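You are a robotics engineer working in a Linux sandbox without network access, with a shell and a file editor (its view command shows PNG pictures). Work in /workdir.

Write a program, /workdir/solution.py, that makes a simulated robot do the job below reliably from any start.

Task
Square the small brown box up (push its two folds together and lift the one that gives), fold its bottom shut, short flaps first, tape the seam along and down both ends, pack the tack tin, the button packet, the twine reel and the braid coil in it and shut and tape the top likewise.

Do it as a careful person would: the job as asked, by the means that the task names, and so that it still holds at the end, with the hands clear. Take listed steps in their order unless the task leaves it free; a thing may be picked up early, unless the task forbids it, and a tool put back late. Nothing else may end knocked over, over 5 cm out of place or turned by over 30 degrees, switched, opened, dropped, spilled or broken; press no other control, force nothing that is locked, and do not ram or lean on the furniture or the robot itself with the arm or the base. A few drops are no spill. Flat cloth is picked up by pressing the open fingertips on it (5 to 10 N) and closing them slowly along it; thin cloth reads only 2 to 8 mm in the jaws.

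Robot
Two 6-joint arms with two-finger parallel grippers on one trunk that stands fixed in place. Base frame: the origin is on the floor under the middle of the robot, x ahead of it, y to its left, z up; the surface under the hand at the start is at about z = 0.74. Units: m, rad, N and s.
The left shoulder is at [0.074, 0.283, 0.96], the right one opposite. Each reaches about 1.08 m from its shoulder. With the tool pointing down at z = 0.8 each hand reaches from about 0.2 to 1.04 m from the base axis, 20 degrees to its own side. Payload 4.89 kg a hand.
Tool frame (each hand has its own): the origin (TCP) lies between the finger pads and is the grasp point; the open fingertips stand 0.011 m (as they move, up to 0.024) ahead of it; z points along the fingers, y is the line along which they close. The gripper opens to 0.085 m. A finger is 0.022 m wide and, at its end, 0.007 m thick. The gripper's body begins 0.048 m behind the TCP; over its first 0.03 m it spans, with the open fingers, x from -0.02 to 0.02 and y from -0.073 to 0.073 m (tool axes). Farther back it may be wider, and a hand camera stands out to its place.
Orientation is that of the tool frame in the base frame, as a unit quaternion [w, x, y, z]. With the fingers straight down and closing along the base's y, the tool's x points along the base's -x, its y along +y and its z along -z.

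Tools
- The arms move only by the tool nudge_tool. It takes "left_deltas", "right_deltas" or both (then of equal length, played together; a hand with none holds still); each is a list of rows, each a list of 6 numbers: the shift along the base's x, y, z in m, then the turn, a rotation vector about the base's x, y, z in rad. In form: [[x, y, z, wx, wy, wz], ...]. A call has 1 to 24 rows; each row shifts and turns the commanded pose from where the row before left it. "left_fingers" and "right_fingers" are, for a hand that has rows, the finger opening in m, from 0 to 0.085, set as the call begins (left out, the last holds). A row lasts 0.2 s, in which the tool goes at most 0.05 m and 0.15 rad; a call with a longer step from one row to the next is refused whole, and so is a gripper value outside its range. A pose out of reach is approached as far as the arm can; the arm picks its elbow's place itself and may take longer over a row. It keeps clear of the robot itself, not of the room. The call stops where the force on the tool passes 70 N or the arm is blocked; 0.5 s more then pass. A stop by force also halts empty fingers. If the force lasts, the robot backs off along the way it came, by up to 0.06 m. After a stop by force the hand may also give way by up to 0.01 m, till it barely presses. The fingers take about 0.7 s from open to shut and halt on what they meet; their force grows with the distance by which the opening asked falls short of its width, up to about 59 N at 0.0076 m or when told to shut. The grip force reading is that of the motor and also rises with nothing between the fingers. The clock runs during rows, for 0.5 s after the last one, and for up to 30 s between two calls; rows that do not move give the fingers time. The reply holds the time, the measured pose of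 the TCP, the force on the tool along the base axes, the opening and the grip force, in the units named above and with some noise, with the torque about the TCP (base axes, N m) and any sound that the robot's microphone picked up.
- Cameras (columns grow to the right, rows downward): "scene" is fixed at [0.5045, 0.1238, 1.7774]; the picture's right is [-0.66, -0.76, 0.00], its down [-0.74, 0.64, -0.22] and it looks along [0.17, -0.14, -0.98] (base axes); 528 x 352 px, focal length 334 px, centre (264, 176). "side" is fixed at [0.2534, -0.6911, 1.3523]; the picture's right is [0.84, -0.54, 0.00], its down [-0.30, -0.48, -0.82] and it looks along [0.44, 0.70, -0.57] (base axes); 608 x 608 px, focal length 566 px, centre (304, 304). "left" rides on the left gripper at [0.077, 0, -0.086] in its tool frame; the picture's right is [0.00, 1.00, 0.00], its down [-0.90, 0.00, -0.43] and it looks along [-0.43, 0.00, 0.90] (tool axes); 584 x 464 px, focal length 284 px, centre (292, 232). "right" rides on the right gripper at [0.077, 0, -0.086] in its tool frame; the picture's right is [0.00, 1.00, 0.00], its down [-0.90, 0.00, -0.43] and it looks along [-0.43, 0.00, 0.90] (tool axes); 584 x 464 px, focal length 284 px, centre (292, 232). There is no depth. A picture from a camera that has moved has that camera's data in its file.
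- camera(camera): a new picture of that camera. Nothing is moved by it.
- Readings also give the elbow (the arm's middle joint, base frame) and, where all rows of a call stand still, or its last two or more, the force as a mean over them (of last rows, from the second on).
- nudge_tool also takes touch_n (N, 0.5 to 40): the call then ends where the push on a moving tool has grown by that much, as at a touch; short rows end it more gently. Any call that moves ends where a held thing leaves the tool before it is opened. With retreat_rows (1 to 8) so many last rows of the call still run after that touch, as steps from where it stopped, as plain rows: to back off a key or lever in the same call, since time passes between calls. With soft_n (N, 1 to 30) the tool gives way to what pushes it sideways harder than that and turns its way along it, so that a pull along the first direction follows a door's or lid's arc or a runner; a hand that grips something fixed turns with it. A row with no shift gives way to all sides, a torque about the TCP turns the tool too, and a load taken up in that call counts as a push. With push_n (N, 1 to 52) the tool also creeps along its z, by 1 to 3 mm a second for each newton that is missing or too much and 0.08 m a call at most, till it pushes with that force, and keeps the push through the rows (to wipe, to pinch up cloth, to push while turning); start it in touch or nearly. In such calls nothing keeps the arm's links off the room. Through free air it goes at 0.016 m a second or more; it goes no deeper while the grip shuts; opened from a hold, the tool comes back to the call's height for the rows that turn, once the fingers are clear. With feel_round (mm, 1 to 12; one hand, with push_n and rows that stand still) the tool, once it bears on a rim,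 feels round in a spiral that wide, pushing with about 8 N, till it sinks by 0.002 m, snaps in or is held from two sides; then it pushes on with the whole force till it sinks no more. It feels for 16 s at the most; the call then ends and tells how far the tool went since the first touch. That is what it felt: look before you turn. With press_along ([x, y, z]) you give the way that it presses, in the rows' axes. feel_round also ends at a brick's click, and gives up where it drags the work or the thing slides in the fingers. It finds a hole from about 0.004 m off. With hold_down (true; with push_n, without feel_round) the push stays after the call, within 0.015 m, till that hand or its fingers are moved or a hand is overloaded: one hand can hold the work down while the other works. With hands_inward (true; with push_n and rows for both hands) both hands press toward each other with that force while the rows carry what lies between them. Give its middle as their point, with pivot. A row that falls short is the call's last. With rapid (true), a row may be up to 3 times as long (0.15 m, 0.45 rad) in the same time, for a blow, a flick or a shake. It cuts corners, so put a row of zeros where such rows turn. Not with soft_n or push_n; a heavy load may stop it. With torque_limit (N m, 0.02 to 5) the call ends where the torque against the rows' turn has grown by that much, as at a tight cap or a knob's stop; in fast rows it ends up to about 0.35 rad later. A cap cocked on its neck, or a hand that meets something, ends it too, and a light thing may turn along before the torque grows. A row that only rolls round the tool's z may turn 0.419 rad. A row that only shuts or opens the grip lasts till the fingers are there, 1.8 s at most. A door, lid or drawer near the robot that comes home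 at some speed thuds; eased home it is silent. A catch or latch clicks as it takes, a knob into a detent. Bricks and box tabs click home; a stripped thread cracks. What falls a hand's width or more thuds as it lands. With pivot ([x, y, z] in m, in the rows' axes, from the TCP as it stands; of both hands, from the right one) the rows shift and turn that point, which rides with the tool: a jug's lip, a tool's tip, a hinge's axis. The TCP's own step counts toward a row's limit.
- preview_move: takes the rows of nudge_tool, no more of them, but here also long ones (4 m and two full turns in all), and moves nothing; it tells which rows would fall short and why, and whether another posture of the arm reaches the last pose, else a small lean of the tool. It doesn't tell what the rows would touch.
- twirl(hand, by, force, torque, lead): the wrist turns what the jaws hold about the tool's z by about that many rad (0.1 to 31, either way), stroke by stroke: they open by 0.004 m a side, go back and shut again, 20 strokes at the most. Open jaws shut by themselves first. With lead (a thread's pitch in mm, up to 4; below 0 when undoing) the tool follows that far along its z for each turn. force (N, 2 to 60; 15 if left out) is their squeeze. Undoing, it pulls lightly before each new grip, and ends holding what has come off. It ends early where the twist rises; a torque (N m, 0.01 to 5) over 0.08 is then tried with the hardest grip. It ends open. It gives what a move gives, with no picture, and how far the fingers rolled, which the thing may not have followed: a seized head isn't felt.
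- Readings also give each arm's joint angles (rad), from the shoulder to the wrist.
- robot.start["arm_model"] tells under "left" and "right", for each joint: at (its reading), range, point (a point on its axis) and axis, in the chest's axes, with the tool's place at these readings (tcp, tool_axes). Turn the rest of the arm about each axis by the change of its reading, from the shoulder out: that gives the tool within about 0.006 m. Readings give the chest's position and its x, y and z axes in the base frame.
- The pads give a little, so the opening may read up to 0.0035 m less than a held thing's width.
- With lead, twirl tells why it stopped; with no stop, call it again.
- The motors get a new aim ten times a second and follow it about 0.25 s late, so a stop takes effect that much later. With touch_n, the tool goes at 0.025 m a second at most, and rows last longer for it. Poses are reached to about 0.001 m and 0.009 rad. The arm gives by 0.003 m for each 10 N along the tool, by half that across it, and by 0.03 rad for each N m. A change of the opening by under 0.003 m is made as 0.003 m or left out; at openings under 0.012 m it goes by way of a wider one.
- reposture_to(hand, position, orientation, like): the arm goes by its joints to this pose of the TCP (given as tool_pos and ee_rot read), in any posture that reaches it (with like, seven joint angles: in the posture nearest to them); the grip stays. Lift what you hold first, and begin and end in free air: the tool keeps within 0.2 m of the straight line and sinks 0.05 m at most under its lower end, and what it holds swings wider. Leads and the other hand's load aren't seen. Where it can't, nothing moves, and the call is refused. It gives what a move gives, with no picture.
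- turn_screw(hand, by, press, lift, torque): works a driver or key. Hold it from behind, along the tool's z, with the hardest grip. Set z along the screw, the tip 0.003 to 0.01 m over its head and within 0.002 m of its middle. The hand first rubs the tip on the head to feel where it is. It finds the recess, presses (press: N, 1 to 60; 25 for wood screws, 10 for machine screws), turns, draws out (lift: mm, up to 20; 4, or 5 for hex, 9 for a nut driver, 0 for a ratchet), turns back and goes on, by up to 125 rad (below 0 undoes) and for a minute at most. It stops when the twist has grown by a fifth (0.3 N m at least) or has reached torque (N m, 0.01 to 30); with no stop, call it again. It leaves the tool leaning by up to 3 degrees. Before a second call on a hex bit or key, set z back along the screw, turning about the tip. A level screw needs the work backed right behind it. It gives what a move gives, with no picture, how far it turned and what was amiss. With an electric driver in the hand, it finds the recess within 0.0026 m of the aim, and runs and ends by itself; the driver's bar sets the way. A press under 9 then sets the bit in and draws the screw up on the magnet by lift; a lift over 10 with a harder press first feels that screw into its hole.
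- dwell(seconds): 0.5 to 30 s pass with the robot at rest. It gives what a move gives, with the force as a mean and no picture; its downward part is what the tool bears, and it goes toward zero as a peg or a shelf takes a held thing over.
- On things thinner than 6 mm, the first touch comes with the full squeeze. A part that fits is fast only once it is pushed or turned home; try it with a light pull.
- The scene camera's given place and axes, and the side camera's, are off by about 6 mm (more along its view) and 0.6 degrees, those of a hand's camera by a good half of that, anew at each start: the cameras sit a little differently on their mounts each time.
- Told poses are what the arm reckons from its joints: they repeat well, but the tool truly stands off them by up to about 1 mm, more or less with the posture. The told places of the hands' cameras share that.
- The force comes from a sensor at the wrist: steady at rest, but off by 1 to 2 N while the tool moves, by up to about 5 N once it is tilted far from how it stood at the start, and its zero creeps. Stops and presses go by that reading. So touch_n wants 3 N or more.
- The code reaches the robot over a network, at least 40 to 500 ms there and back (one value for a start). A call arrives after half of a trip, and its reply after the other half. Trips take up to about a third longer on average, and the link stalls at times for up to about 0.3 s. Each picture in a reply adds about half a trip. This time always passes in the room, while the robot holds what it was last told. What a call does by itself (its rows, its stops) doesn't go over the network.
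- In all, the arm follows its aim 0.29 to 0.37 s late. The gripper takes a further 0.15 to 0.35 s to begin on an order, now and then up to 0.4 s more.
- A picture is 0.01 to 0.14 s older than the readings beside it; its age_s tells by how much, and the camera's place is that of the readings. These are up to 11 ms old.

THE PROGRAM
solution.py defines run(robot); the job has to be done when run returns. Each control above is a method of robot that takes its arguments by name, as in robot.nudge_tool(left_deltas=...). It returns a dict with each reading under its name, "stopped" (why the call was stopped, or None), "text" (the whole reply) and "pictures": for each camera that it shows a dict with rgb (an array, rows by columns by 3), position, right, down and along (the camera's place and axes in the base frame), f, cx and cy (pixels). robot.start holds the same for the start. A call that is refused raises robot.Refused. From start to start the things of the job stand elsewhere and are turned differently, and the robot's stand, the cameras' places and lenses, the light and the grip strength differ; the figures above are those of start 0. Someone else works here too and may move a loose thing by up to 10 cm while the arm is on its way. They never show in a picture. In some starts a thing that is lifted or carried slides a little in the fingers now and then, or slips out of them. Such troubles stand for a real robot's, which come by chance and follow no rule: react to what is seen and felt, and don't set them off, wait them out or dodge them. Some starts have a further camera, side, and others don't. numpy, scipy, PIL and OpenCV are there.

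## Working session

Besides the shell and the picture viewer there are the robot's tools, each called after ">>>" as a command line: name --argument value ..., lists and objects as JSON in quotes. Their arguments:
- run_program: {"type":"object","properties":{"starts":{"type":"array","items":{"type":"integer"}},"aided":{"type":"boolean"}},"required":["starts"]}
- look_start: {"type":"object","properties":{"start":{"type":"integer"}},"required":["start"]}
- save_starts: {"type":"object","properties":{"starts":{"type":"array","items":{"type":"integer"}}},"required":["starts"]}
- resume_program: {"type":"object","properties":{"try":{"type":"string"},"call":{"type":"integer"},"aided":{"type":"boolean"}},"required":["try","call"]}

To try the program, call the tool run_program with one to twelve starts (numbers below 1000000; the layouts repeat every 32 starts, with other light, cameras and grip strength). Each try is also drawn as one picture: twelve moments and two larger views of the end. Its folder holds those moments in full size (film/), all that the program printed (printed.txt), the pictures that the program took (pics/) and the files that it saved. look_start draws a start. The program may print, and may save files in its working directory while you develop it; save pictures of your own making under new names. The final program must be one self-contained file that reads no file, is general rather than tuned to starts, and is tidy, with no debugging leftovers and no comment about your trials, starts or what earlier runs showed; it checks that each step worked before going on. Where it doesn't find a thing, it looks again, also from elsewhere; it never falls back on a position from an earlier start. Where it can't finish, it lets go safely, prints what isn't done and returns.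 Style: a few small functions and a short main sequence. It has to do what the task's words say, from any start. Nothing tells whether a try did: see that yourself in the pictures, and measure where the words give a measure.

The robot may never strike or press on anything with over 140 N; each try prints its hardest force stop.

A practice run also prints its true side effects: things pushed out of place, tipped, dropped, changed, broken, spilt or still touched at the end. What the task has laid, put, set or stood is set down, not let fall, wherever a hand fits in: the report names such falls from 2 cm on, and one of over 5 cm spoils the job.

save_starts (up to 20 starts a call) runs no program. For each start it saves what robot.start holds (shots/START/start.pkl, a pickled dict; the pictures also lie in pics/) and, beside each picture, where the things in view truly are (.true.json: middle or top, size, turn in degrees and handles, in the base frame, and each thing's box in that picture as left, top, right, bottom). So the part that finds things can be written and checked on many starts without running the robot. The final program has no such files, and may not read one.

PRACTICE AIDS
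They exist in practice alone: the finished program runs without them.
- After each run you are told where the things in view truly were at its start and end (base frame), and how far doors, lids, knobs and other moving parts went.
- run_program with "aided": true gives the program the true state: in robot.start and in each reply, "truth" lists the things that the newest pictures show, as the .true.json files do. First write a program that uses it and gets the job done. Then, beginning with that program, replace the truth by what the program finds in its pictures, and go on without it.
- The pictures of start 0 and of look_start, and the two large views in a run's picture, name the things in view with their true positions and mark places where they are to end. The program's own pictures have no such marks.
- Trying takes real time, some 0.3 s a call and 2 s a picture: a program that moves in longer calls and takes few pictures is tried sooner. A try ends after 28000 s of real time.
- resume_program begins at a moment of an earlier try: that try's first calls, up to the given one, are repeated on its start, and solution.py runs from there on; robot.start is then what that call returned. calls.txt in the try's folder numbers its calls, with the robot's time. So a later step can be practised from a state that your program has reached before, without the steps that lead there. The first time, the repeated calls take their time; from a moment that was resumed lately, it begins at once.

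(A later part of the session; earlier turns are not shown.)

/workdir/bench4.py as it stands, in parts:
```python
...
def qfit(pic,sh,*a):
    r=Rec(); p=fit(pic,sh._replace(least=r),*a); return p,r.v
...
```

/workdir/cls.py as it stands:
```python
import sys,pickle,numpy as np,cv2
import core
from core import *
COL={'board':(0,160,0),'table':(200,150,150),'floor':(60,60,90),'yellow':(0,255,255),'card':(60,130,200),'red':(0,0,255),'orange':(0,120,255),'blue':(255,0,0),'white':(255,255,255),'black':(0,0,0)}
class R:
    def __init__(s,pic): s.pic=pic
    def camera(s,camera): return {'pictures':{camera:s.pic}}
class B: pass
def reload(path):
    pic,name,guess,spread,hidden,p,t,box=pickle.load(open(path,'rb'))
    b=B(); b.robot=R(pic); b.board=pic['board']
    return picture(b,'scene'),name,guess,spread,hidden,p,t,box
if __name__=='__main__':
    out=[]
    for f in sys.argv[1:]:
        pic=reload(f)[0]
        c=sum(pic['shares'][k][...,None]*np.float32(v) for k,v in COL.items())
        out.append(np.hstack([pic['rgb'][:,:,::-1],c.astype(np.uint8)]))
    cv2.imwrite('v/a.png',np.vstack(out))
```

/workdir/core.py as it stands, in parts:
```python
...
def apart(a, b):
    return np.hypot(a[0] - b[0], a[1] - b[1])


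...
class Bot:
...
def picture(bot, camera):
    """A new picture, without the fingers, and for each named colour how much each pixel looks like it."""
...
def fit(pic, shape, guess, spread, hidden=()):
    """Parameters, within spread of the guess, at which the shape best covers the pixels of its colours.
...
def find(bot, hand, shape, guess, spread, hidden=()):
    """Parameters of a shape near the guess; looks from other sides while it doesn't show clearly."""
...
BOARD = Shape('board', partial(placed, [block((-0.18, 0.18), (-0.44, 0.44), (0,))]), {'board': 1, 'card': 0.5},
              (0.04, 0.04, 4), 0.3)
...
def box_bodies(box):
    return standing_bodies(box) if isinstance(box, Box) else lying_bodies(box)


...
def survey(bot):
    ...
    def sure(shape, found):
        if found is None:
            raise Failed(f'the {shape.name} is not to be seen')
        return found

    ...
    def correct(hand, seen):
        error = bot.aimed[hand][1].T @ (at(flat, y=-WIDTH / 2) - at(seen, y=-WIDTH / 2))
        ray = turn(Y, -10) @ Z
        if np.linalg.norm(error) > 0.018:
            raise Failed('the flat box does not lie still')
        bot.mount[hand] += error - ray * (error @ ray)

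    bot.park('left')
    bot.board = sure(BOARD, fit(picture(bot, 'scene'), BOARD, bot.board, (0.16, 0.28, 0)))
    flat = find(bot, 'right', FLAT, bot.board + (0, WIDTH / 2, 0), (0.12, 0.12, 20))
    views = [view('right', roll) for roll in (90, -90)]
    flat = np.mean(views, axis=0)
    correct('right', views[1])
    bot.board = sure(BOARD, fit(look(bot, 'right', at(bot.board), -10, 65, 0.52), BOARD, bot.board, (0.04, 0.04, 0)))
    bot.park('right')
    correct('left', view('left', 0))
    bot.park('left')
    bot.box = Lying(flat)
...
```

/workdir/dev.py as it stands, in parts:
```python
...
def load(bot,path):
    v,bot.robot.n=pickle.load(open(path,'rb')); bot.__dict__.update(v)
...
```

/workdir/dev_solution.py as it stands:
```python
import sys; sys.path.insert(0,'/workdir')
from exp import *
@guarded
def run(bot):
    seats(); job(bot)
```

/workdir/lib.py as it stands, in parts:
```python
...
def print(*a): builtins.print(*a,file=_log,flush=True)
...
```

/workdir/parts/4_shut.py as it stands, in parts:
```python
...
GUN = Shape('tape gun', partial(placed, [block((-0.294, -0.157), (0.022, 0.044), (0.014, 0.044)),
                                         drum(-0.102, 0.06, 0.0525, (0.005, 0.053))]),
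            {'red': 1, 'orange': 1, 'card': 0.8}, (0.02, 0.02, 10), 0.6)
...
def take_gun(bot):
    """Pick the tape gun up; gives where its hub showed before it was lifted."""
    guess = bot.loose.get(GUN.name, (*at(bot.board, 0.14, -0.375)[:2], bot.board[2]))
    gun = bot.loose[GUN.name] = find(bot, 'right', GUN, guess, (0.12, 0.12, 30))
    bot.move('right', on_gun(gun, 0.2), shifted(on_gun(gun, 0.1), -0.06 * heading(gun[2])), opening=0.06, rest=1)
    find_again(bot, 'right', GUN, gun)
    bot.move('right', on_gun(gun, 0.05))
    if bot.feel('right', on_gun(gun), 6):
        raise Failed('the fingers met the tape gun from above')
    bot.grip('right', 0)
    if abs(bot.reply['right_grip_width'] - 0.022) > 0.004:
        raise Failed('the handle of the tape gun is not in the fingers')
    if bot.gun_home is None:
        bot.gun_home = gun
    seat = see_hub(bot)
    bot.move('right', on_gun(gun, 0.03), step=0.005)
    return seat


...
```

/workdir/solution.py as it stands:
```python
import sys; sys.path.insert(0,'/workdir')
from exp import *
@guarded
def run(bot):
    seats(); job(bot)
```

```bash
cd /workdir; sed -n "300,312p" runs/054_start140/log.txt | cut -c1-150; sed -n "328,336p" runs/054_start135/log.txt | cut -c1-150;  awk '/== step 1 /,/== step 2 /' runs/054_start140/log.txt | cut -c1-130 | tail -14; cp core.py solution.py
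```

```text
249 t665 take:946 |r [.521 -.438 1.111] F[0 0 -1]
250 t671 take:947 |l [.943 -.056 .888] F[0 0 -1] w76.0 g0
251 cam
   FIT38 twine reel [0.974, -0.086, -0.562] q=0.86 err[-2 -2]
252 t673 take:951 |l [.958 -.073 .829] F[0 1 -1] reel[.922 -.103 .765]/-177/0
253 t675 take:952 |l [.967 -.08 .802] F[1 0 0] TOUCH
!! Trouble: the fingers met the twine reel from above
254 t677 back_off:1045 |r [.52 -.438 1.141] F[0 0 -1]
255 t679 back_off:1045 |l [.966 -.08 .831] F[1 0 -1]
256 t683 back_off:1049 |l [.864 -.025 1.036] F[1 0 -2]
257 t687 back_off:1050 |l [.519 .44 1.111] F[0 0 -1]
258 t688 back_off:1049 |r [.52 -.438 1.151] F[0 0 -1]
259 t689 back_off:1050 |r [.52 -.44 1.111] F[0 0 0]
   FIT40 twine reel [0.746, 0.013, -11.986] q=0.90 err[ 0 -1]
273 t755 take:947 |r [.747 .013 .888] F[-1 0 0] w76.5 g0
274 cam
   FIT41 twine reel [0.746, 0.014, -11.986] q=0.96 err[0 0]
275 t757 take:951 |r [.747 .014 .828] F[-1 0 0] reel[.75 .067 .765]/-50/0
276 t759 take:952 |r [.747 .014 .788] F[-1 0 0] reel[.753 .082 .765]/-48/0
277 t762 take:954 |r [.747 .014 .788] F[-1 0 0] w49.3 g0
!! Trouble: the twine reel is not in the fingers
278 t764 back_off:1041 |r [.747 .014 .767] F[0 0 1] TOUCH
33 t59 take:947 |r [.737 -.124 .88] F[0 0 0] w77.2 g0
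34 cam
   FIT16 tack tin [0.738, -0.132, -0.562] q=0.81 err[ 1 -5]
35 t61 take:951 |r [.735 -.131 .82] F[0 0 0]
36 t64 take:952 |r [.736 -.13 .781] F[0 0 0]
37 t66 take:954 |r [.736 -.13 .781] F[0 0 0] w55.2 g21
38 t68 take:957 |r [.736 -.13 .84] F[0 0 -2] tin[.735 -.127 .82]/-15/0
39 t70 bring_near:975 |r [.737 -.048 .841] F[0 0 -2] tin[.737 -.045 .821]/-9/0
40 t71 set_down:962 |r [.737 -.048 .806] F[0 -1 -1] tin[.737 -.045 .786]/-9/0
41 t73 set_down:963 |r [.737 -.049 .781] F[0 1 1] TOUCH tin[.737 -.045 .761]/-9/0
42 t75 set_down:965 |r [.737 -.049 .781] F[0 0 0] w67.2 g0
43 t78 bring_near:978 |r [.691 -.046 .999] F[0 0 -1]
44 t81 bring_near:979 |r [.519 -.44 1.11] F[0 0 0]
== step 2 square the box up from call 44
```

```bash
cd /workdir; python3 - <<'E'
def sub(p,a,b):
    s=open(p).read(); assert s.count(a)==1,(p,a,s.count(a)); open(p,'w').write(s.replace(a,b))
sub('parts/4_shut.py',"find(bot, 'right', GUN, guess, (0.12, 0.12, 30))","find(bot, 'right', GUN, guess, (0.16, 0.16, 50), box_bodies(bot.box))")
sub('parts/2_vision.py',"""    bot.board = sure(BOARD, fit(picture(bot, 'scene'), BOARD, bot.board, (0.16, 0.28, 0)))
""","""    anywhere = BOARD, bot.board, (0.16, 0.28, 0)
    board = fit(picture(bot, 'scene'), *anywhere)
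    bot.board = find(bot, 'right', *anywhere) if board is None else board
""")
E
./build.sh; cat > /tmp/b7.py <<'E'
import sys,glob,pickle,time; sys.path.insert(0,'/workdir')
import cls,numpy as np
from core import *
from bench4 import qfit
R=[]
for f in sorted(glob.glob('runs/05[14]*/fit*.pkl')+glob.glob('runs/049_start15/fit[12]*.pkl')):
    raw=pickle.load(open(f,'rb'))
    if raw[1]!='tape gun' or raw[3][0]<0.1: continue
    pic,name,guess,spread,hidden,p,t,box=cls.reload(f); t0=time.time()
    a,q=qfit(pic,GUN,guess,(0.16,0.16,50),box_bodies(box)); R.append((q,1000*apart(a,p),abs(a[2]-p[2]),time.time()-t0))
R=np.array(R); print(len(R),R.min(0),R.max(0))
E
timeout 500 python3 /tmp/b7.py; cp core.py solution.py; python3 mock.py 3 | head -1; grep -n "#" solution.py | cut -c1-150
```

```text
31 [0.777 0.    0.    0.808] [0.818 0.    0.    1.412]
calls 330 time 1110.7999999999995
16:CAMERA = np.array([0.077, 0, -0.086])  # in the tool frame
19:# The carton's inner size, its flaps and the thickness of its card.
22:# The carton lying on a wall, open toward the robot: that wall's place, the angle of the side walls,
23:# the widths of that wall and of the side walls, and how far the carton reaches beyond its middle.
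26:# The standing carton: its place (x across it, y along it), the height of its walls' upper edge,
27:# the angles of its short and long upper flaps (0 upright, 90 shut) and whether they are taped.
35:# ---------------------------------------------------------------- geometry
113:# ---------------------------------------------------------------- moving
126:        self.loose = {}  # last seen places of the tape gun and of the things yet to be packed
128:        self.gun_home = None  # where the tape gun goes back to, while it is in use
219:# ---------------------------------------------------------------- seeing
221:# Colours relative to the green board: log red/green, log blue/green, log brightness.
235:# What to look for: its convex bodies as a function of its parameters, its colours, the step
236:# in which to search each parameter, and the least contrast (0 to 1) with its surroundings.
257:    clipped = rgb[..., 0] > 248  # overexposed: there the lack of blue tells how much red is lost
432:# ---------------------------------------------------------------- squaring and turning the box
646:# ---------------------------------------------------------------- flaps and tape
673:    if start < -30:  # come down well outside flaps that lean outward
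733:# The tape gun in its own axes: from the middle of its roller, x toward its nose, y toward its blade.
737:GUN_AXIS = 0.029  # height of the middle plane of the lying gun
740:TAB = 0.065  # how far the tape goes down each end
820:        on_end = not toward[2]  # there the tape may part where it meets that of the other seam
840:    slid = level - ROLLER  # how far the gun stands out of the fingers beyond the grasp
881:# ---------------------------------------------------------------- packing
883:# A thing to pack: its shape, the width that the fingers take, its height, the half of the box
884:# that it goes into and the height of what it stands on there.  The two stacks stand side by side
885:# in the middle of the box, where the folding flaps pass clear of them.
1036:# ---------------------------------------------------------------- the job
```

>>> run_program --starts '[340,342,343,344,345,346]'

```text
start 340: the program ran to its end; ended at 554 s after 202 calls; force stops 0; side effects: none; picture: runs/055_start340/film.png
truly, at the start (base frame, m): small brown box middle [0.812, -0.179, 0.748], turned -100.0 degrees; tack tin middle [0.7, 0.207, 0.761], turned 19.0 degrees; small brown box inside top [0.771, -0.172, 0.819], turned -100.0 degrees; button packet middle [0.672, 0.036, 0.761], turned -7.0 degrees; twine reel middle [0.953, 0.039, 0.765], turned 124.0 degrees; braid coil middle [0.935, 0.136, 0.758], turned -124.0 degrees; small brown box back bottom flap middle [0.705, -0.302, 0.757], turned to 0.0 degrees (shut 90.0, open 0.0); small brown box right bottom flap middle [0.703, -0.332, 0.75], turned to -0.0 degrees (shut 90.0, open 0.0); small brown box front bottom flap middle [0.73, -0.164, 0.748], turned to 0.0 degrees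 (shut 90.0, open 0.0); small brown box left bottom flap middle [0.739, -0.135, 0.754], turned to 0.0 degrees (shut 90.0, open 0.0); small brown box back wall middle [0.787, -0.317, 0.757], turned to 178.0 degrees (shut 90.0, open 0.0); small brown box right wall middle [0.782, -0.347, 0.75], turned to 2.0 degrees (shut 90.0, open 0.0); packing board middle [0.83, -0.23, 0.743], turned -90.0 degrees; small brown box left wall middle [0.817, -0.149, 0.754], turned to 2.0 degrees (shut 90.0, open 0.0); small brown box back top flap middle [0.87, -0.332, 0.757], turned to 0.0 degrees (shut 90.0, open 0.0); small brown box right top flap middle [0.861, -0.361, 0.75], turned to -0.0 degrees (shut 90.0, open 0.0)
truly, at the end (base frame, m): small brown box middle [0.713, -0.329, 0.796], turned 148.0 degrees; tack tin middle [0.684, 0.202, 0.761], turned 46.0 degrees; small brown box inside top [0.75, -0.268, 0.754], turned 148.0 degrees; button packet middle [0.672, 0.036, 0.761], turned -7.0 degrees; twine reel middle [0.953, 0.039, 0.765], turned 124.0 degrees; braid coil middle [0.935, 0.136, 0.758], turned -124.0 degrees
truly, parts that move: small brown box back bottom flap turns from 90 (shut) to 0 (open) degrees: 0 at the start, -2 to 90.3 on the way, 90.2 at the end; small brown box right bottom flap turns from 90 (shut) to 0 (open) degrees: -0 at the start, -0 to 143.8 on the way, 89.9 at the end; small brown box front bottom flap turns from 90 (shut) to 0 (open) degrees: 0 at the start, 0 to 90.3 on the way, 90.2 at the end; small brown box left bottom flap turns from 90 (shut) to 0 (open) degrees: 0 at the start, 0 to 143 on the way, 89.9 at the end; small brown box back wall turns from 90 (shut) to 0 (open) degrees: 178 at the start, 45 to 178 on the way,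 90.9 at the end; small brown box right wall turns from 90 (shut) to 0 (open) degrees: 2 at the start, 2 to 135 on the way, 89.1 at the end; small brown box left wall turns from 90 (shut) to 0 (open) degrees: 2 at the start, 2 to 135 on the way, 89.1 at the end; small brown box back top flap turns from 90 (shut) to 0 (open) degrees: 0 at the start, -89.3 to 0.6 on the way, -51.3 at the end
Trouble: it slipped out of the fingers
Trouble: right hand out of reach, approached as far as the arm can
Trouble: right hand out of reach, approached as far as the arm can
Trouble: right hand out of reach, approached as far as the arm can
Trouble: right hand out of reach, approached as far as the arm can
Trouble: right hand out of reach, approached as far as the arm can
Trouble: right hand out of reach, approached as far as the arm can
Trouble: right hand out of reach, approached as far as the arm can
Not done: pack the tack tin; pack the button packet; pack the twine reel; pack the braid coil; fold the top shut; tape the top
The hands are not clear: right hand out of reach, approached as far as the arm can

start 342: the program ran to its end; ended at 1136 s after 400 calls; force stops 0; side effects: none; picture: runs/055_start342/film.png
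truly, at the start (base frame, m): small brown box middle [0.702, -0.176, 0.748], turned -86.0 degrees; tack tin middle [0.808, 0.093, 0.761], turned 15.0 degrees; small brown box inside top [0.66, -0.179, 0.819], turned -86.0 degrees; button packet middle [0.614, 0.053, 0.761], turned -78.0 degrees; twine reel middle [0.911, -0.011, 0.765], turned -132.0 degrees; braid coil middle [0.874, 0.176, 0.758], turned -167.0 degrees; small brown box back bottom flap middle [0.627, -0.321, 0.757], turned to 0.0 degrees (shut 90.0, open 0.0); small brown box back wall middle [0.711, -0.316, 0.757], turned to 178.0 degrees (shut 90.0, open 0.0); small brown box back top flap middle [0.795, -0.311, 0.757], turned to 0.0 degrees (shut 90.0, open 0.0); red tape gun middle [0.771, -0.561, 0.775], turned 0.0 degrees; packing board middle [0.775, -0.236, 0.743], turned -90.0 degrees; small brown box front bottom flap middle [0.618, -0.182, 0.748], turned to 0.0 degrees (shut 90.0, open 0.0); small brown box left bottom flap middle [0.62, -0.151, 0.754], turned to 0.0 degrees (shut 90.0, open 0.0); small brown box left wall middle [0.7, -0.146, 0.754], turned to 2.0 degrees (shut 90.0, open 0.0); small brown box front top flap middle [0.786, -0.171, 0.748], turned to 0.0 degrees (shut 90.0, open 0.0); small brown box left top flap middle [0.78, -0.141, 0.754], turned to 0.0 degrees (shut 90.0, open 0.0)
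truly, at the end (base frame, m): small brown box middle [0.659, -0.262, 0.796], turned 149.0 degrees; tack tin middle [0.683, -0.226, 0.764], turned -56.0 degrees; small brown box inside top [0.696, -0.201, 0.754], turned 149.0 degrees; button packet middle [0.715, -0.169, 0.768], turned 149.0 degrees; twine reel middle [0.679, -0.226, 0.798], turned -170.0 degrees; braid coil middle [0.716, -0.171, 0.796], turned -36.0 degrees; small brown box front top flap middle [0.677, -0.232, 0.844], turned to 90.3 degrees (shut 90.0, open 0.0); small brown box right top flap middle [0.638, -0.166, 0.84], turned to 90.0 degrees (shut 90.0, open 0.0); small brown box left top flap middle [0.752, -0.235, 0.84], turned to 90.0 degrees (shut 90.0, open 0.0); small brown box back top flap middle [0.713, -0.169, 0.844], turned to 90.3 degrees (shut 90.0, open 0.0); small brown box right wall middle [0.608, -0.148, 0.796], turned to 89.0 degrees (shut 90.0, open 0.0); yellow air stapler magazine slide middle [0.665, 0.668, 0.762], slid to 0.0 (shut 0.0, open 0.11); small brown box front bottom flap middle [0.677, -0.232, 0.748], turned to 90.0 degrees (shut 90.0, open 0.0); small brown box left wall middle [0.782, -0.252, 0.796], turned to 89.0 degrees (shut 90.0, open 0.0)
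truly, parts that move: small brown box back bottom flap turns from 90 (shut) to 0 (open) degrees: 0 at the start, -1.9 to 90.3 on the way, 90 at the end; small brown box back wall turns from 90 (shut) to 0 (open) degrees: 178 at the start, 45 to 178 on the way, 91 at the end; small brown box back top flap turns from 90 (shut) to 0 (open) degrees: 0 at the start, -89.4 to 90.3 on the way, 90.3 at the end; small brown box front bottom flap turns from 90 (shut) to 0 (open) degrees: 0 at the start, 0 to 90.3 on the way, 90 at the end; small brown box left bottom flap turns from 90 (shut) to 0 (open) degrees: 0 at the start, 0 to 144.4 on the way, 89.7 at the end; small brown box left wall turns from 90 (shut) to 0 (open) degrees: 2 at the start, 2 to 135 on the way, 89 at the end; small brown box front top flap turns from 90 (shut) to 0 (open) degrees: 0 at the start, -93.1 to 90.3 on the way, 90.3 at the end; small brown box left top flap turns from 90 (shut) to 0 (open) degrees: 0 at the start, -4.8 to 142.6 on the way, 90 at the end
Trouble: the tack tin is not in the fingers

start 343: the program ran to its end; ended at 624 s after 267 calls; force stops 0; side effects: trim gun on the floor; picture: runs/055_start343/film.png
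truly, at the start (base frame, m): small brown box middle [0.776, -0.116, 0.748], turned -89.0 degrees; tack tin middle [0.648, 0.046, 0.761], turned 125.0 degrees; small brown box inside top [0.734, -0.116, 0.819], turned -89.0 degrees; button packet middle [0.712, 0.223, 0.761], turned -178.0 degrees; twine reel middle [0.859, 0.044, 0.765], turned 123.0 degrees; braid coil middle [0.845, 0.243, 0.758], turned 162.0 degrees; small brown box back bottom flap middle [0.694, -0.256, 0.757], turned to 0.0 degrees (shut 90.0, open 0.0); small brown box front bottom flap middle [0.693, -0.117, 0.748], turned to 0.0 degrees (shut 90.0, open 0.0); small brown box right bottom flap middle [0.699, -0.287, 0.75], turned to -0.0 degrees (shut 90.0, open 0.0); small brown box left bottom flap middle [0.696, -0.086, 0.754], turned to 0.0 degrees (shut 90.0, open 0.0); small brown box back wall middle [0.778, -0.255, 0.757], turned to 178.0 degrees (shut 90.0, open 0.0); packing board middle [0.782, -0.186, 0.743], turned -89.0 degrees; small brown box right wall middle [0.779, -0.286, 0.75], turned to 2.0 degrees (shut 90.0, open 0.0); small brown box left wall middle [0.776, -0.085, 0.754], turned to 2.0 degrees (shut 90.0, open 0.0); small brown box back top flap middle [0.862, -0.254, 0.757], turned to 0.0 degrees (shut 90.0, open 0.0); small brown box right top flap middle [0.858, -0.285, 0.75], turned to -0.0 degrees (shut 90.0, open 0.0)
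truly, at the end (base frame, m): small brown box middle [0.655, -0.253, 0.865], turned -30.0 degrees; tack tin middle [0.647, 0.046, 0.761], turned 125.0 degrees; small brown box inside top [0.69, -0.19, 0.907], turned -30.0 degrees; button packet middle [0.712, 0.223, 0.761], turned -178.0 degrees; twine reel middle [0.858, 0.045, 0.765], turned 123.0 degrees; braid coil middle [0.845, 0.243, 0.758], turned 162.0 degrees; small brown box front bottom flap middle [0.669, -0.228, 0.935], turned to 53.2 degrees (shut 90.0, open 0.0); small brown box left bottom flap middle [0.634, -0.159, 0.911], turned to 87.9 degrees (shut 90.0, open 0.0); small brown box right bottom flap middle [0.75, -0.223, 0.911], turned to 87.9 degrees (shut 90.0, open 0.0); small brown box back bottom flap middle [0.715, -0.154, 0.935], turned to 53.2 degrees (shut 90.0, open 0.0); small brown box left wall middle [0.603, -0.14, 0.865], turned to 88.7 degrees (shut 90.0, open 0.0); small brown box front top flap middle [0.655, -0.252, 0.781], turned to 1.0 degrees (shut 90.0, open 0.0); small brown box right wall middle [0.78, -0.241, 0.865], turned to 88.7 degrees (shut 90.0, open 0.0); small brown box back wall middle [0.729, -0.129, 0.865], turned to 91.3 degrees (shut 90.0, open 0.0); small brown box left top flap middle [0.603, -0.14, 0.785], turned to 0.0 degrees (shut 90.0, open 0.0)
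truly, parts that move: small brown box back bottom flap turns from 90 (shut) to 0 (open) degrees: 0 at the start, -1.9 to 90.3 on the way, 53.2 at the end; small brown box front bottom flap turns from 90 (shut) to 0 (open) degrees: 0 at the start, 0 to 90.3 on the way, 53.2 at the end; small brown box right bottom flap turns from 90 (shut) to 0 (open) degrees: -0 at the start, -0 to 146.3 on the way, 87.9 at the end; small brown box left bottom flap turns from 90 (shut) to 0 (open) degrees: 0 at the start, 0 to 144.6 on the way, 87.9 at the end; small brown box back wall turns from 90 (shut) to 0 (open) degrees: 178 at the start, 45 to 178 on the way, 91.3 at the end; small brown box right wall turns from 90 (shut) to 0 (open) degrees: 2 at the start, 2 to 135 on the way, 88.7 at the end; small brown box left wall turns from 90 (shut) to 0 (open) degrees: 2 at the start, 2 to 135 on the way, 88.7 at the end; small brown box back top flap turns from 90 (shut) to 0 (open) degrees: 0 at the start, 0 to 1 on the way, 0.6 at the end
Trouble: the tape gun has slid in the fingers
Trouble: it slipped out of the fingers
Trouble: the tape gun is not to be seen
Trouble: the tape gun is not to be seen
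Trouble: the tape gun is not to be seen
Trouble: the tape gun is not to be seen
Trouble: the tape gun is not to be seen
Trouble: the tape gun is not to be seen
Not done: tape the bottom; lay the box on its end; stand it on its bottom; open the top; pack the tack tin; pack the button packet; pack the twine reel; pack the braid coil; fold the top shut; tape the top

start 344: the program ran to its end; ended at 1272 s after 441 calls; force stops 0; side effects: none; picture: runs/055_start344/film.png
truly, at the start (base frame, m): small brown box middle [0.825, -0.11, 0.748], turned -90.0 degrees; tack tin middle [0.661, 0.064, 0.761], turned 179.0 degrees; small brown box inside top [0.783, -0.11, 0.819], turned -90.0 degrees; button packet middle [0.831, 0.074, 0.761], turned 131.0 degrees; twine reel middle [0.958, 0.058, 0.765], turned 90.0 degrees; braid coil middle [0.957, 0.179, 0.758], turned -123.0 degrees; small brown box back bottom flap middle [0.741, -0.25, 0.757], turned to 0.0 degrees (shut 90.0, open 0.0); small brown box back wall middle [0.825, -0.25, 0.757], turned to 178.0 degrees (shut 90.0, open 0.0); small brown box front bottom flap middle [0.741, -0.11, 0.748], turned to 0.0 degrees (shut 90.0, open 0.0); packing board middle [0.83, -0.18, 0.743], turned -90.0 degrees; small brown box left bottom flap middle [0.745, -0.08, 0.754], turned to 0.0 degrees (shut 90.0, open 0.0); small brown box back top flap middle [0.909, -0.25, 0.757], turned to 0.0 degrees (shut 90.0, open 0.0); small brown box left wall middle [0.825, -0.08, 0.754], turned to 2.0 degrees (shut 90.0, open 0.0); red tape gun middle [0.828, -0.505, 0.775], turned 0.0 degrees; small brown box front top flap middle [0.909, -0.11, 0.748], turned to 0.0 degrees (shut 90.0, open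 0.0); small brown box left top flap middle [0.905, -0.08, 0.754], turned to 0.0 degrees (shut 90.0, open 0.0)
truly, at the end (base frame, m): small brown box middle [0.711, -0.287, 0.796], turned 151.0 degrees; tack tin middle [0.732, -0.251, 0.764], turned 150.0 degrees; small brown box inside top [0.745, -0.224, 0.754], turned 151.0 degrees; button packet middle [0.763, -0.195, 0.768], turned 151.0 degrees; twine reel middle [0.733, -0.249, 0.798], turned 53.0 degrees; braid coil middle [0.763, -0.198, 0.796], turned 14.0 degrees; small brown box front top flap middle [0.728, -0.256, 0.844], turned to 90.3 degrees (shut 90.0, open 0.0); small brown box right top flap middle [0.688, -0.192, 0.84], turned to 90.0 degrees (shut 90.0, open 0.0); small brown box left top flap middle [0.803, -0.256, 0.84], turned to 90.0 degrees (shut 90.0, open 0.0); small brown box right wall middle [0.657, -0.174, 0.796], turned to 89.9 degrees (shut 90.0, open 0.0); small brown box back top flap middle [0.763, -0.193, 0.844], turned to 90.3 degrees (shut 90.0, open 0.0)
truly, parts that move: small brown box back bottom flap turns from 90 (shut) to 0 (open) degrees: 0 at the start, -2 to 90.3 on the way, 90 at the end; small brown box back wall turns from 90 (shut) to 0 (open) degrees: 178 at the start, 45 to 178 on the way, 90.1 at the end; small brown box front bottom flap turns from 90 (shut) to 0 (open) degrees: 0 at the start, 0 to 90.3 on the way, 90 at the end; small brown box left bottom flap turns from 90 (shut) to 0 (open) degrees: 0 at the start, 0 to 144.9 on the way, 89.7 at the end; small brown box back top flap turns from 90 (shut) to 0 (open) degrees: 0 at the start, -89.2 to 90.4 on the way, 90.3 at the end; small brown box left wall turns from 90 (shut) to 0 (open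) degrees: 2 at the start, 2 to 135 on the way, 89.9 at the end; small brown box front top flap turns from 90 (shut) to 0 (open) degrees: 0 at the start, -93.3 to 90.4 on the way, 90.3 at the end; small brown box left top flap turns from 90 (shut) to 0 (open) degrees: 0 at the start, -4.9 to 146 on the way, 90 at the end
Trouble: the tape is not stuck in one piece

start 345: the program ran to its end; ended at 1330 s after 457 calls; force stops 0; side effects: none; picture: runs/055_start345/film.png
truly, at the start (base frame, m): small brown box middle [0.82, -0.23, 0.748], turned -91.0 degrees; tack tin middle [0.693, -0.021, 0.761], turned -40.0 degrees; small brown box inside top [0.777, -0.229, 0.819], turned -91.0 degrees; button packet middle [0.837, 0.07, 0.761], turned -97.0 degrees; twine reel middle [0.928, -0.053, 0.765], turned -164.0 degrees; braid coil middle [0.985, 0.076, 0.758], turned 49.0 degrees; small brown box back bottom flap middle [0.734, -0.369, 0.757], turned to 0.0 degrees (shut 90.0, open 0.0); small brown box right bottom flap middle [0.738, -0.399, 0.75], turned to -0.0 degrees (shut 90.0, open 0.0); small brown box front bottom flap middle [0.736, -0.229, 0.748], turned to 0.0 degrees (shut 90.0, open 0.0); small brown box back wall middle [0.818, -0.37, 0.757], turned to 178.0 degrees (shut 90.0, open 0.0); small brown box right wall middle [0.818, -0.4, 0.75], turned to 2.0 degrees (shut 90.0, open 0.0); small brown box left bottom flap middle [0.74, -0.199, 0.754], turned to 0.0 degrees (shut 90.0, open 0.0); packing board middle [0.824, -0.3, 0.743], turned -91.0 degrees; small brown box left wall middle [0.82, -0.2, 0.754], turned to 2.0 degrees (shut 90.0, open 0.0); small brown box right top flap middle [0.898, -0.401, 0.75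], turned to -0.0 degrees (shut 90.0, open 0.0); small brown box back top flap middle [0.902, -0.371, 0.757], turned to 0.0 degrees (shut 90.0, open 0.0)
truly, at the end (base frame, m): small brown box middle [0.71, -0.314, 0.796], turned 149.0 degrees; tack tin middle [0.731, -0.277, 0.764], turned -71.0 degrees; small brown box inside top [0.747, -0.252, 0.754], turned 149.0 degrees; button packet middle [0.763, -0.222, 0.768], turned -31.0 degrees; twine reel middle [0.731, -0.278, 0.798], turned 149.0 degrees; braid coil middle [0.765, -0.223, 0.796], turned -178.0 degrees; small brown box front top flap middle [0.728, -0.283, 0.844], turned to 90.3 degrees (shut 90.0, open 0.0); small brown box right top flap middle [0.69, -0.217, 0.84], turned to 90.0 degrees (shut 90.0, open 0.0); small brown box right wall middle [0.659, -0.199, 0.796], turned to 89.3 degrees (shut 90.0, open 0.0); small brown box left top flap middle [0.803, -0.286, 0.84], turned to 90.0 degrees (shut 90.0, open 0.0); small brown box back top flap middle [0.764, -0.22, 0.844], turned to 90.3 degrees (shut 90.0, open 0.0); yellow air stapler hose coupler middle [0.606, 0.682, 0.762], turned -82.0 degrees; yellow air stapler magazine slide middle [0.714, 0.618, 0.762], slid to 0.0 (shut 0.0, open 0.11); small brown box front bottom flap middle [0.728, -0.283, 0.748], turned to 90.0 degrees (shut 90.0, open 0.0)
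truly, parts that move: small brown box back bottom flap turns from 90 (shut) to 0 (open) degrees: 0 at the start, -2 to 90.3 on the way, 90 at the end; small brown box right bottom flap turns from 90 (shut) to 0 (open) degrees: -0 at the start, -0 to 148.3 on the way, 89.7 at the end; small brown box front bottom flap turns from 90 (shut) to 0 (open) degrees: 0 at the start, 0 to 90.3 on the way, 90 at the end; small brown box back wall turns from 90 (shut) to 0 (open) degrees: 178 at the start, 45 to 178 on the way, 90.7 at the end; small brown box right wall turns from 90 (shut) to 0 (open) degrees: 2 at the start, 2 to 135 on the way, 89.3 at the end; small brown box left bottom flap turns from 90 (shut) to 0 (open) degrees: 0 at the start, 0 to 146.2 on the way, 89.7 at the end; small brown box left wall turns from 90 (shut) to 0 (open) degrees: 2 at the start, 2 to 135 on the way, 89.3 at the end; small brown box right top flap turns from 90 (shut) to 0 (open) degrees: -0 at the start, -0 to 142.3 on the way, 90 at the end
Trouble: it slipped out of the fingers
Trouble: the tape is not stuck in one piece

start 346: the program ran to its end; ended at 1107 s after 380 calls; force stops 0; side effects: none; picture: runs/055_start346/film.png
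truly, at the start (base frame, m): small brown box middle [0.775, -0.21, 0.748], turned -90.0 degrees; tack tin middle [0.748, 0.149, 0.761], turned 38.0 degrees; small brown box inside top [0.733, -0.21, 0.819], turned -90.0 degrees; button packet middle [0.722, 0.042, 0.761], turned 167.0 degrees; twine reel middle [0.852, -0.014, 0.765], turned 87.0 degrees; braid coil middle [0.917, 0.091, 0.758], turned -51.0 degrees; small brown box back bottom flap middle [0.691, -0.35, 0.757], turned to 0.0 degrees (shut 90.0, open 0.0); small brown box front bottom flap middle [0.691, -0.21, 0.748], turned to 0.0 degrees (shut 90.0, open 0.0); small brown box left bottom flap middle [0.695, -0.18, 0.754], turned to 0.0 degrees (shut 90.0, open 0.0); small brown box back wall middle [0.775, -0.35, 0.757], turned to 178.0 degrees (shut 90.0, open 0.0); packing board middle [0.78, -0.28, 0.743], turned -90.0 degrees; small brown box left wall middle [0.775, -0.18, 0.754], turned to 2.0 degrees (shut 90.0, open 0.0); small brown box back top flap middle [0.859, -0.35, 0.757], turned to 0.0 degrees (shut 90.0, open 0.0); red tape gun middle [0.778, -0.605, 0.775], turned 0.0 degrees
truly, at the end (base frame, m): small brown box middle [0.656, -0.294, 0.865], turned -29.0 degrees; tack tin middle [0.748, 0.149, 0.761], turned 38.0 degrees; small brown box inside top [0.691, -0.231, 0.907], turned -29.0 degrees; button packet middle [0.722, 0.042, 0.761], turned 167.0 degrees; twine reel middle [0.852, -0.014, 0.765], turned 87.0 degrees; braid coil middle [0.917, 0.091, 0.758], turned -51.0 degrees; small brown box front bottom flap middle [0.674, -0.262, 0.913], turned to 90.3 degrees (shut 90.0, open 0.0); small brown box left bottom flap middle [0.635, -0.2, 0.909], turned to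 90.0 degrees (shut 90.0, open 0.0); small brown box right bottom flap middle [0.751, -0.264, 0.909], turned to 90.0 degrees (shut 90.0, open 0.0); small brown box back bottom flap middle [0.713, -0.201, 0.913], turned to 90.3 degrees (shut 90.0, open 0.0); small brown box left wall middle [0.604, -0.182, 0.865], turned to 88.3 degrees (shut 90.0, open 0.0); small brown box front top flap middle [0.656, -0.293, 0.781], turned to 0.5 degrees (shut 90.0, open 0.0); small brown box right wall middle [0.782, -0.282, 0.865], turned to 88.3 degrees (shut 90.0, open 0.0); yellow air stapler magazine slide middle [0.664, 0.618, 0.762], slid to 0.0 (shut 0.0, open 0.11); small brown box back wall middle [0.73, -0.17, 0.865], turned to 91.7 degrees (shut 90.0, open 0.0); small brown box left top flap middle [0.604, -0.182, 0.785], turned to 0.0 degrees (shut 90.0, open 0.0)
truly, parts that move: small brown box back bottom flap turns from 90 (shut) to 0 (open) degrees: 0 at the start, -1.9 to 90.3 on the way, 90.3 at the end; small brown box front bottom flap turns from 90 (shut) to 0 (open) degrees: 0 at the start, 0 to 90.3 on the way, 90.3 at the end; small brown box left bottom flap turns from 90 (shut) to 0 (open) degrees: 0 at the start, 0 to 143.7 on the way, 90 at the end; small brown box back wall turns from 90 (shut) to 0 (open) degrees: 178 at the start, 45 to 178 on the way, 91.7 at the end; small brown box left wall turns from 90 (shut) to 0 (open) degrees: 2 at the start, 2 to 135 on the way, 88.3 at the end; small brown box back top flap turns from 90 (shut) to 0 (open) degrees: 0 at the start, 0 to 0.6 on the way, 0.3 at the end; yellow air stapler magazine slide slides from 0 (shut) to 110 (open) mm: 0 at the start, 0 to 0 on the way, 0 at the end; small brown box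 front top flap turns from 90 (shut) to 0 (open) degrees: 0 at the start, 0 to 3.4 on the way, 0.5 at the end
Trouble: the roller does not bear on the box
Trouble: the tape gun has slid in the fingers
Trouble: the roller does not bear on the box
Trouble: the roller does not bear on the box
Trouble: it slipped out of the fingers
Trouble: the tape gun has slid in the fingers
Trouble: the roller does not bear on the box
Trouble: the roller does not bear on the box
Not done: tape the bottom; lay the box on its end; stand it on its bottom; open the top; pack the tack tin; pack the button packet; pack the twine reel; pack the braid coil; fold the top shut; tape the top
```

```bash
cd /workdir
python3 - <<'E'
import cv2,numpy as np,glob,json
f=sorted(glob.glob('runs/055_start340/pics/*.json'))[-3:]
for x in f: print(x,open(x).read()[:120])
a=cv2.imread('runs/055_start340/film.png'); b=cv2.imread('runs/055_start343/film.png')
cv2.imwrite('v/a.png',np.vstack([a[400:],b[200:600]]))
E
tail -22 runs/055_start340/calls.txt | tr '\n' ';'; ls runs/055_start343/film
```

```text
runs/055_start340/pics/223_right.json {"position": [0.5239, -0.312, 1.211], "right": [-0.2223, 0.975, 0.0044], "down": [0.6573, 0.1466, 0.7392], "along": [0.7
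runs/055_start340/pics/225_right.json {"position": [0.5325, 0.0426, 1.1438], "right": [-0.699, 0.7151, -0.001], "down": [0.4813, 0.4716, 0.7389], "along": [0.
runs/055_start340/pics/227_right.json {"position": [0.7033, 0.2863, 0.9655], "right": [1.0, -0.0004, 0.0009], "down": [-0.0007, -0.9033, 0.4289], "along": [0.
181 516.1 s camera;182 520.2 s nudge_tool;183 520.5 s camera;184 526.3 s nudge_tool;185 526.6 s camera;186 528.3 s nudge_tool;187 531.0 s nudge_tool;188 533.7 s nudge_tool;189 535.5 s nudge_tool;190 537.3 s nudge_tool;191 539.1 s nudge_tool;192 541.0 s nudge_tool;193 542.1 s nudge_tool;194 543.4 s nudge_tool;195 545.3 s nudge_tool;196 546.5 s nudge_tool;197 547.8 s nudge_tool;198 549.1 s nudge_tool;199 550.4 s nudge_tool;200 551.6 s nudge_tool;201 552.9 s nudge_tool;202 554.2 s nudge_tool;00_0s.png
01_22s.png
02_50s.png
03_84s.png
04_113s.png
05_147s.png
06_194s.png
07_249s.png
08_313s.png
09_412s.png
10_509s.png
11_624s.png
```

View /workdir/v/a.png

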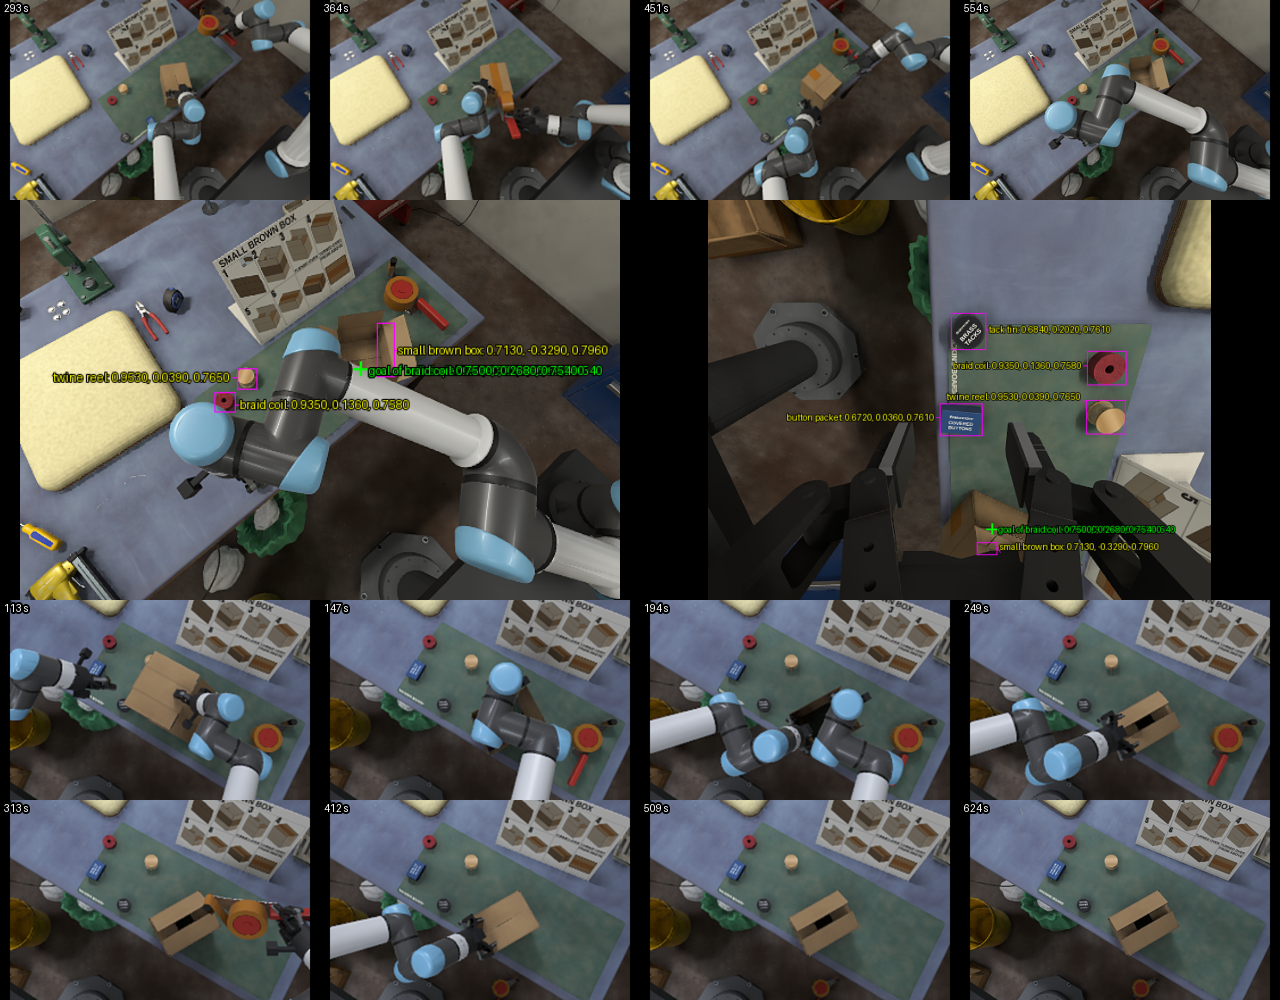

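```bash
cd /workdir; sed 's/job(bot)/job(bot,0,6)/' dev_solution.py > solution.py; for s in 344 345; do python3 - $s <<'E'
import sys,glob,json
L=[l.split() for l in open('/workdir/runs/055_start%s/calls.txt'%sys.argv[1])]
print([ (l[0],l[1]) for l in L if l[-1]=='dwell'],len(L))
E
done
```

```text
[('51', '121.1'), ('71', '179.7'), ('80', '214.7'), ('89', '246.3'), ('175', '513.2'), ('298', '834.4'), ('307', '869.6'), ('316', '905.6')] 441
[('52', '123.3'), ('72', '183.3'), ('81', '219.0'), ('90', '251.9'), ('176', '522.2'), ('314', '880.7'), ('323', '916.6'), ('332', '953.5')] 457
```

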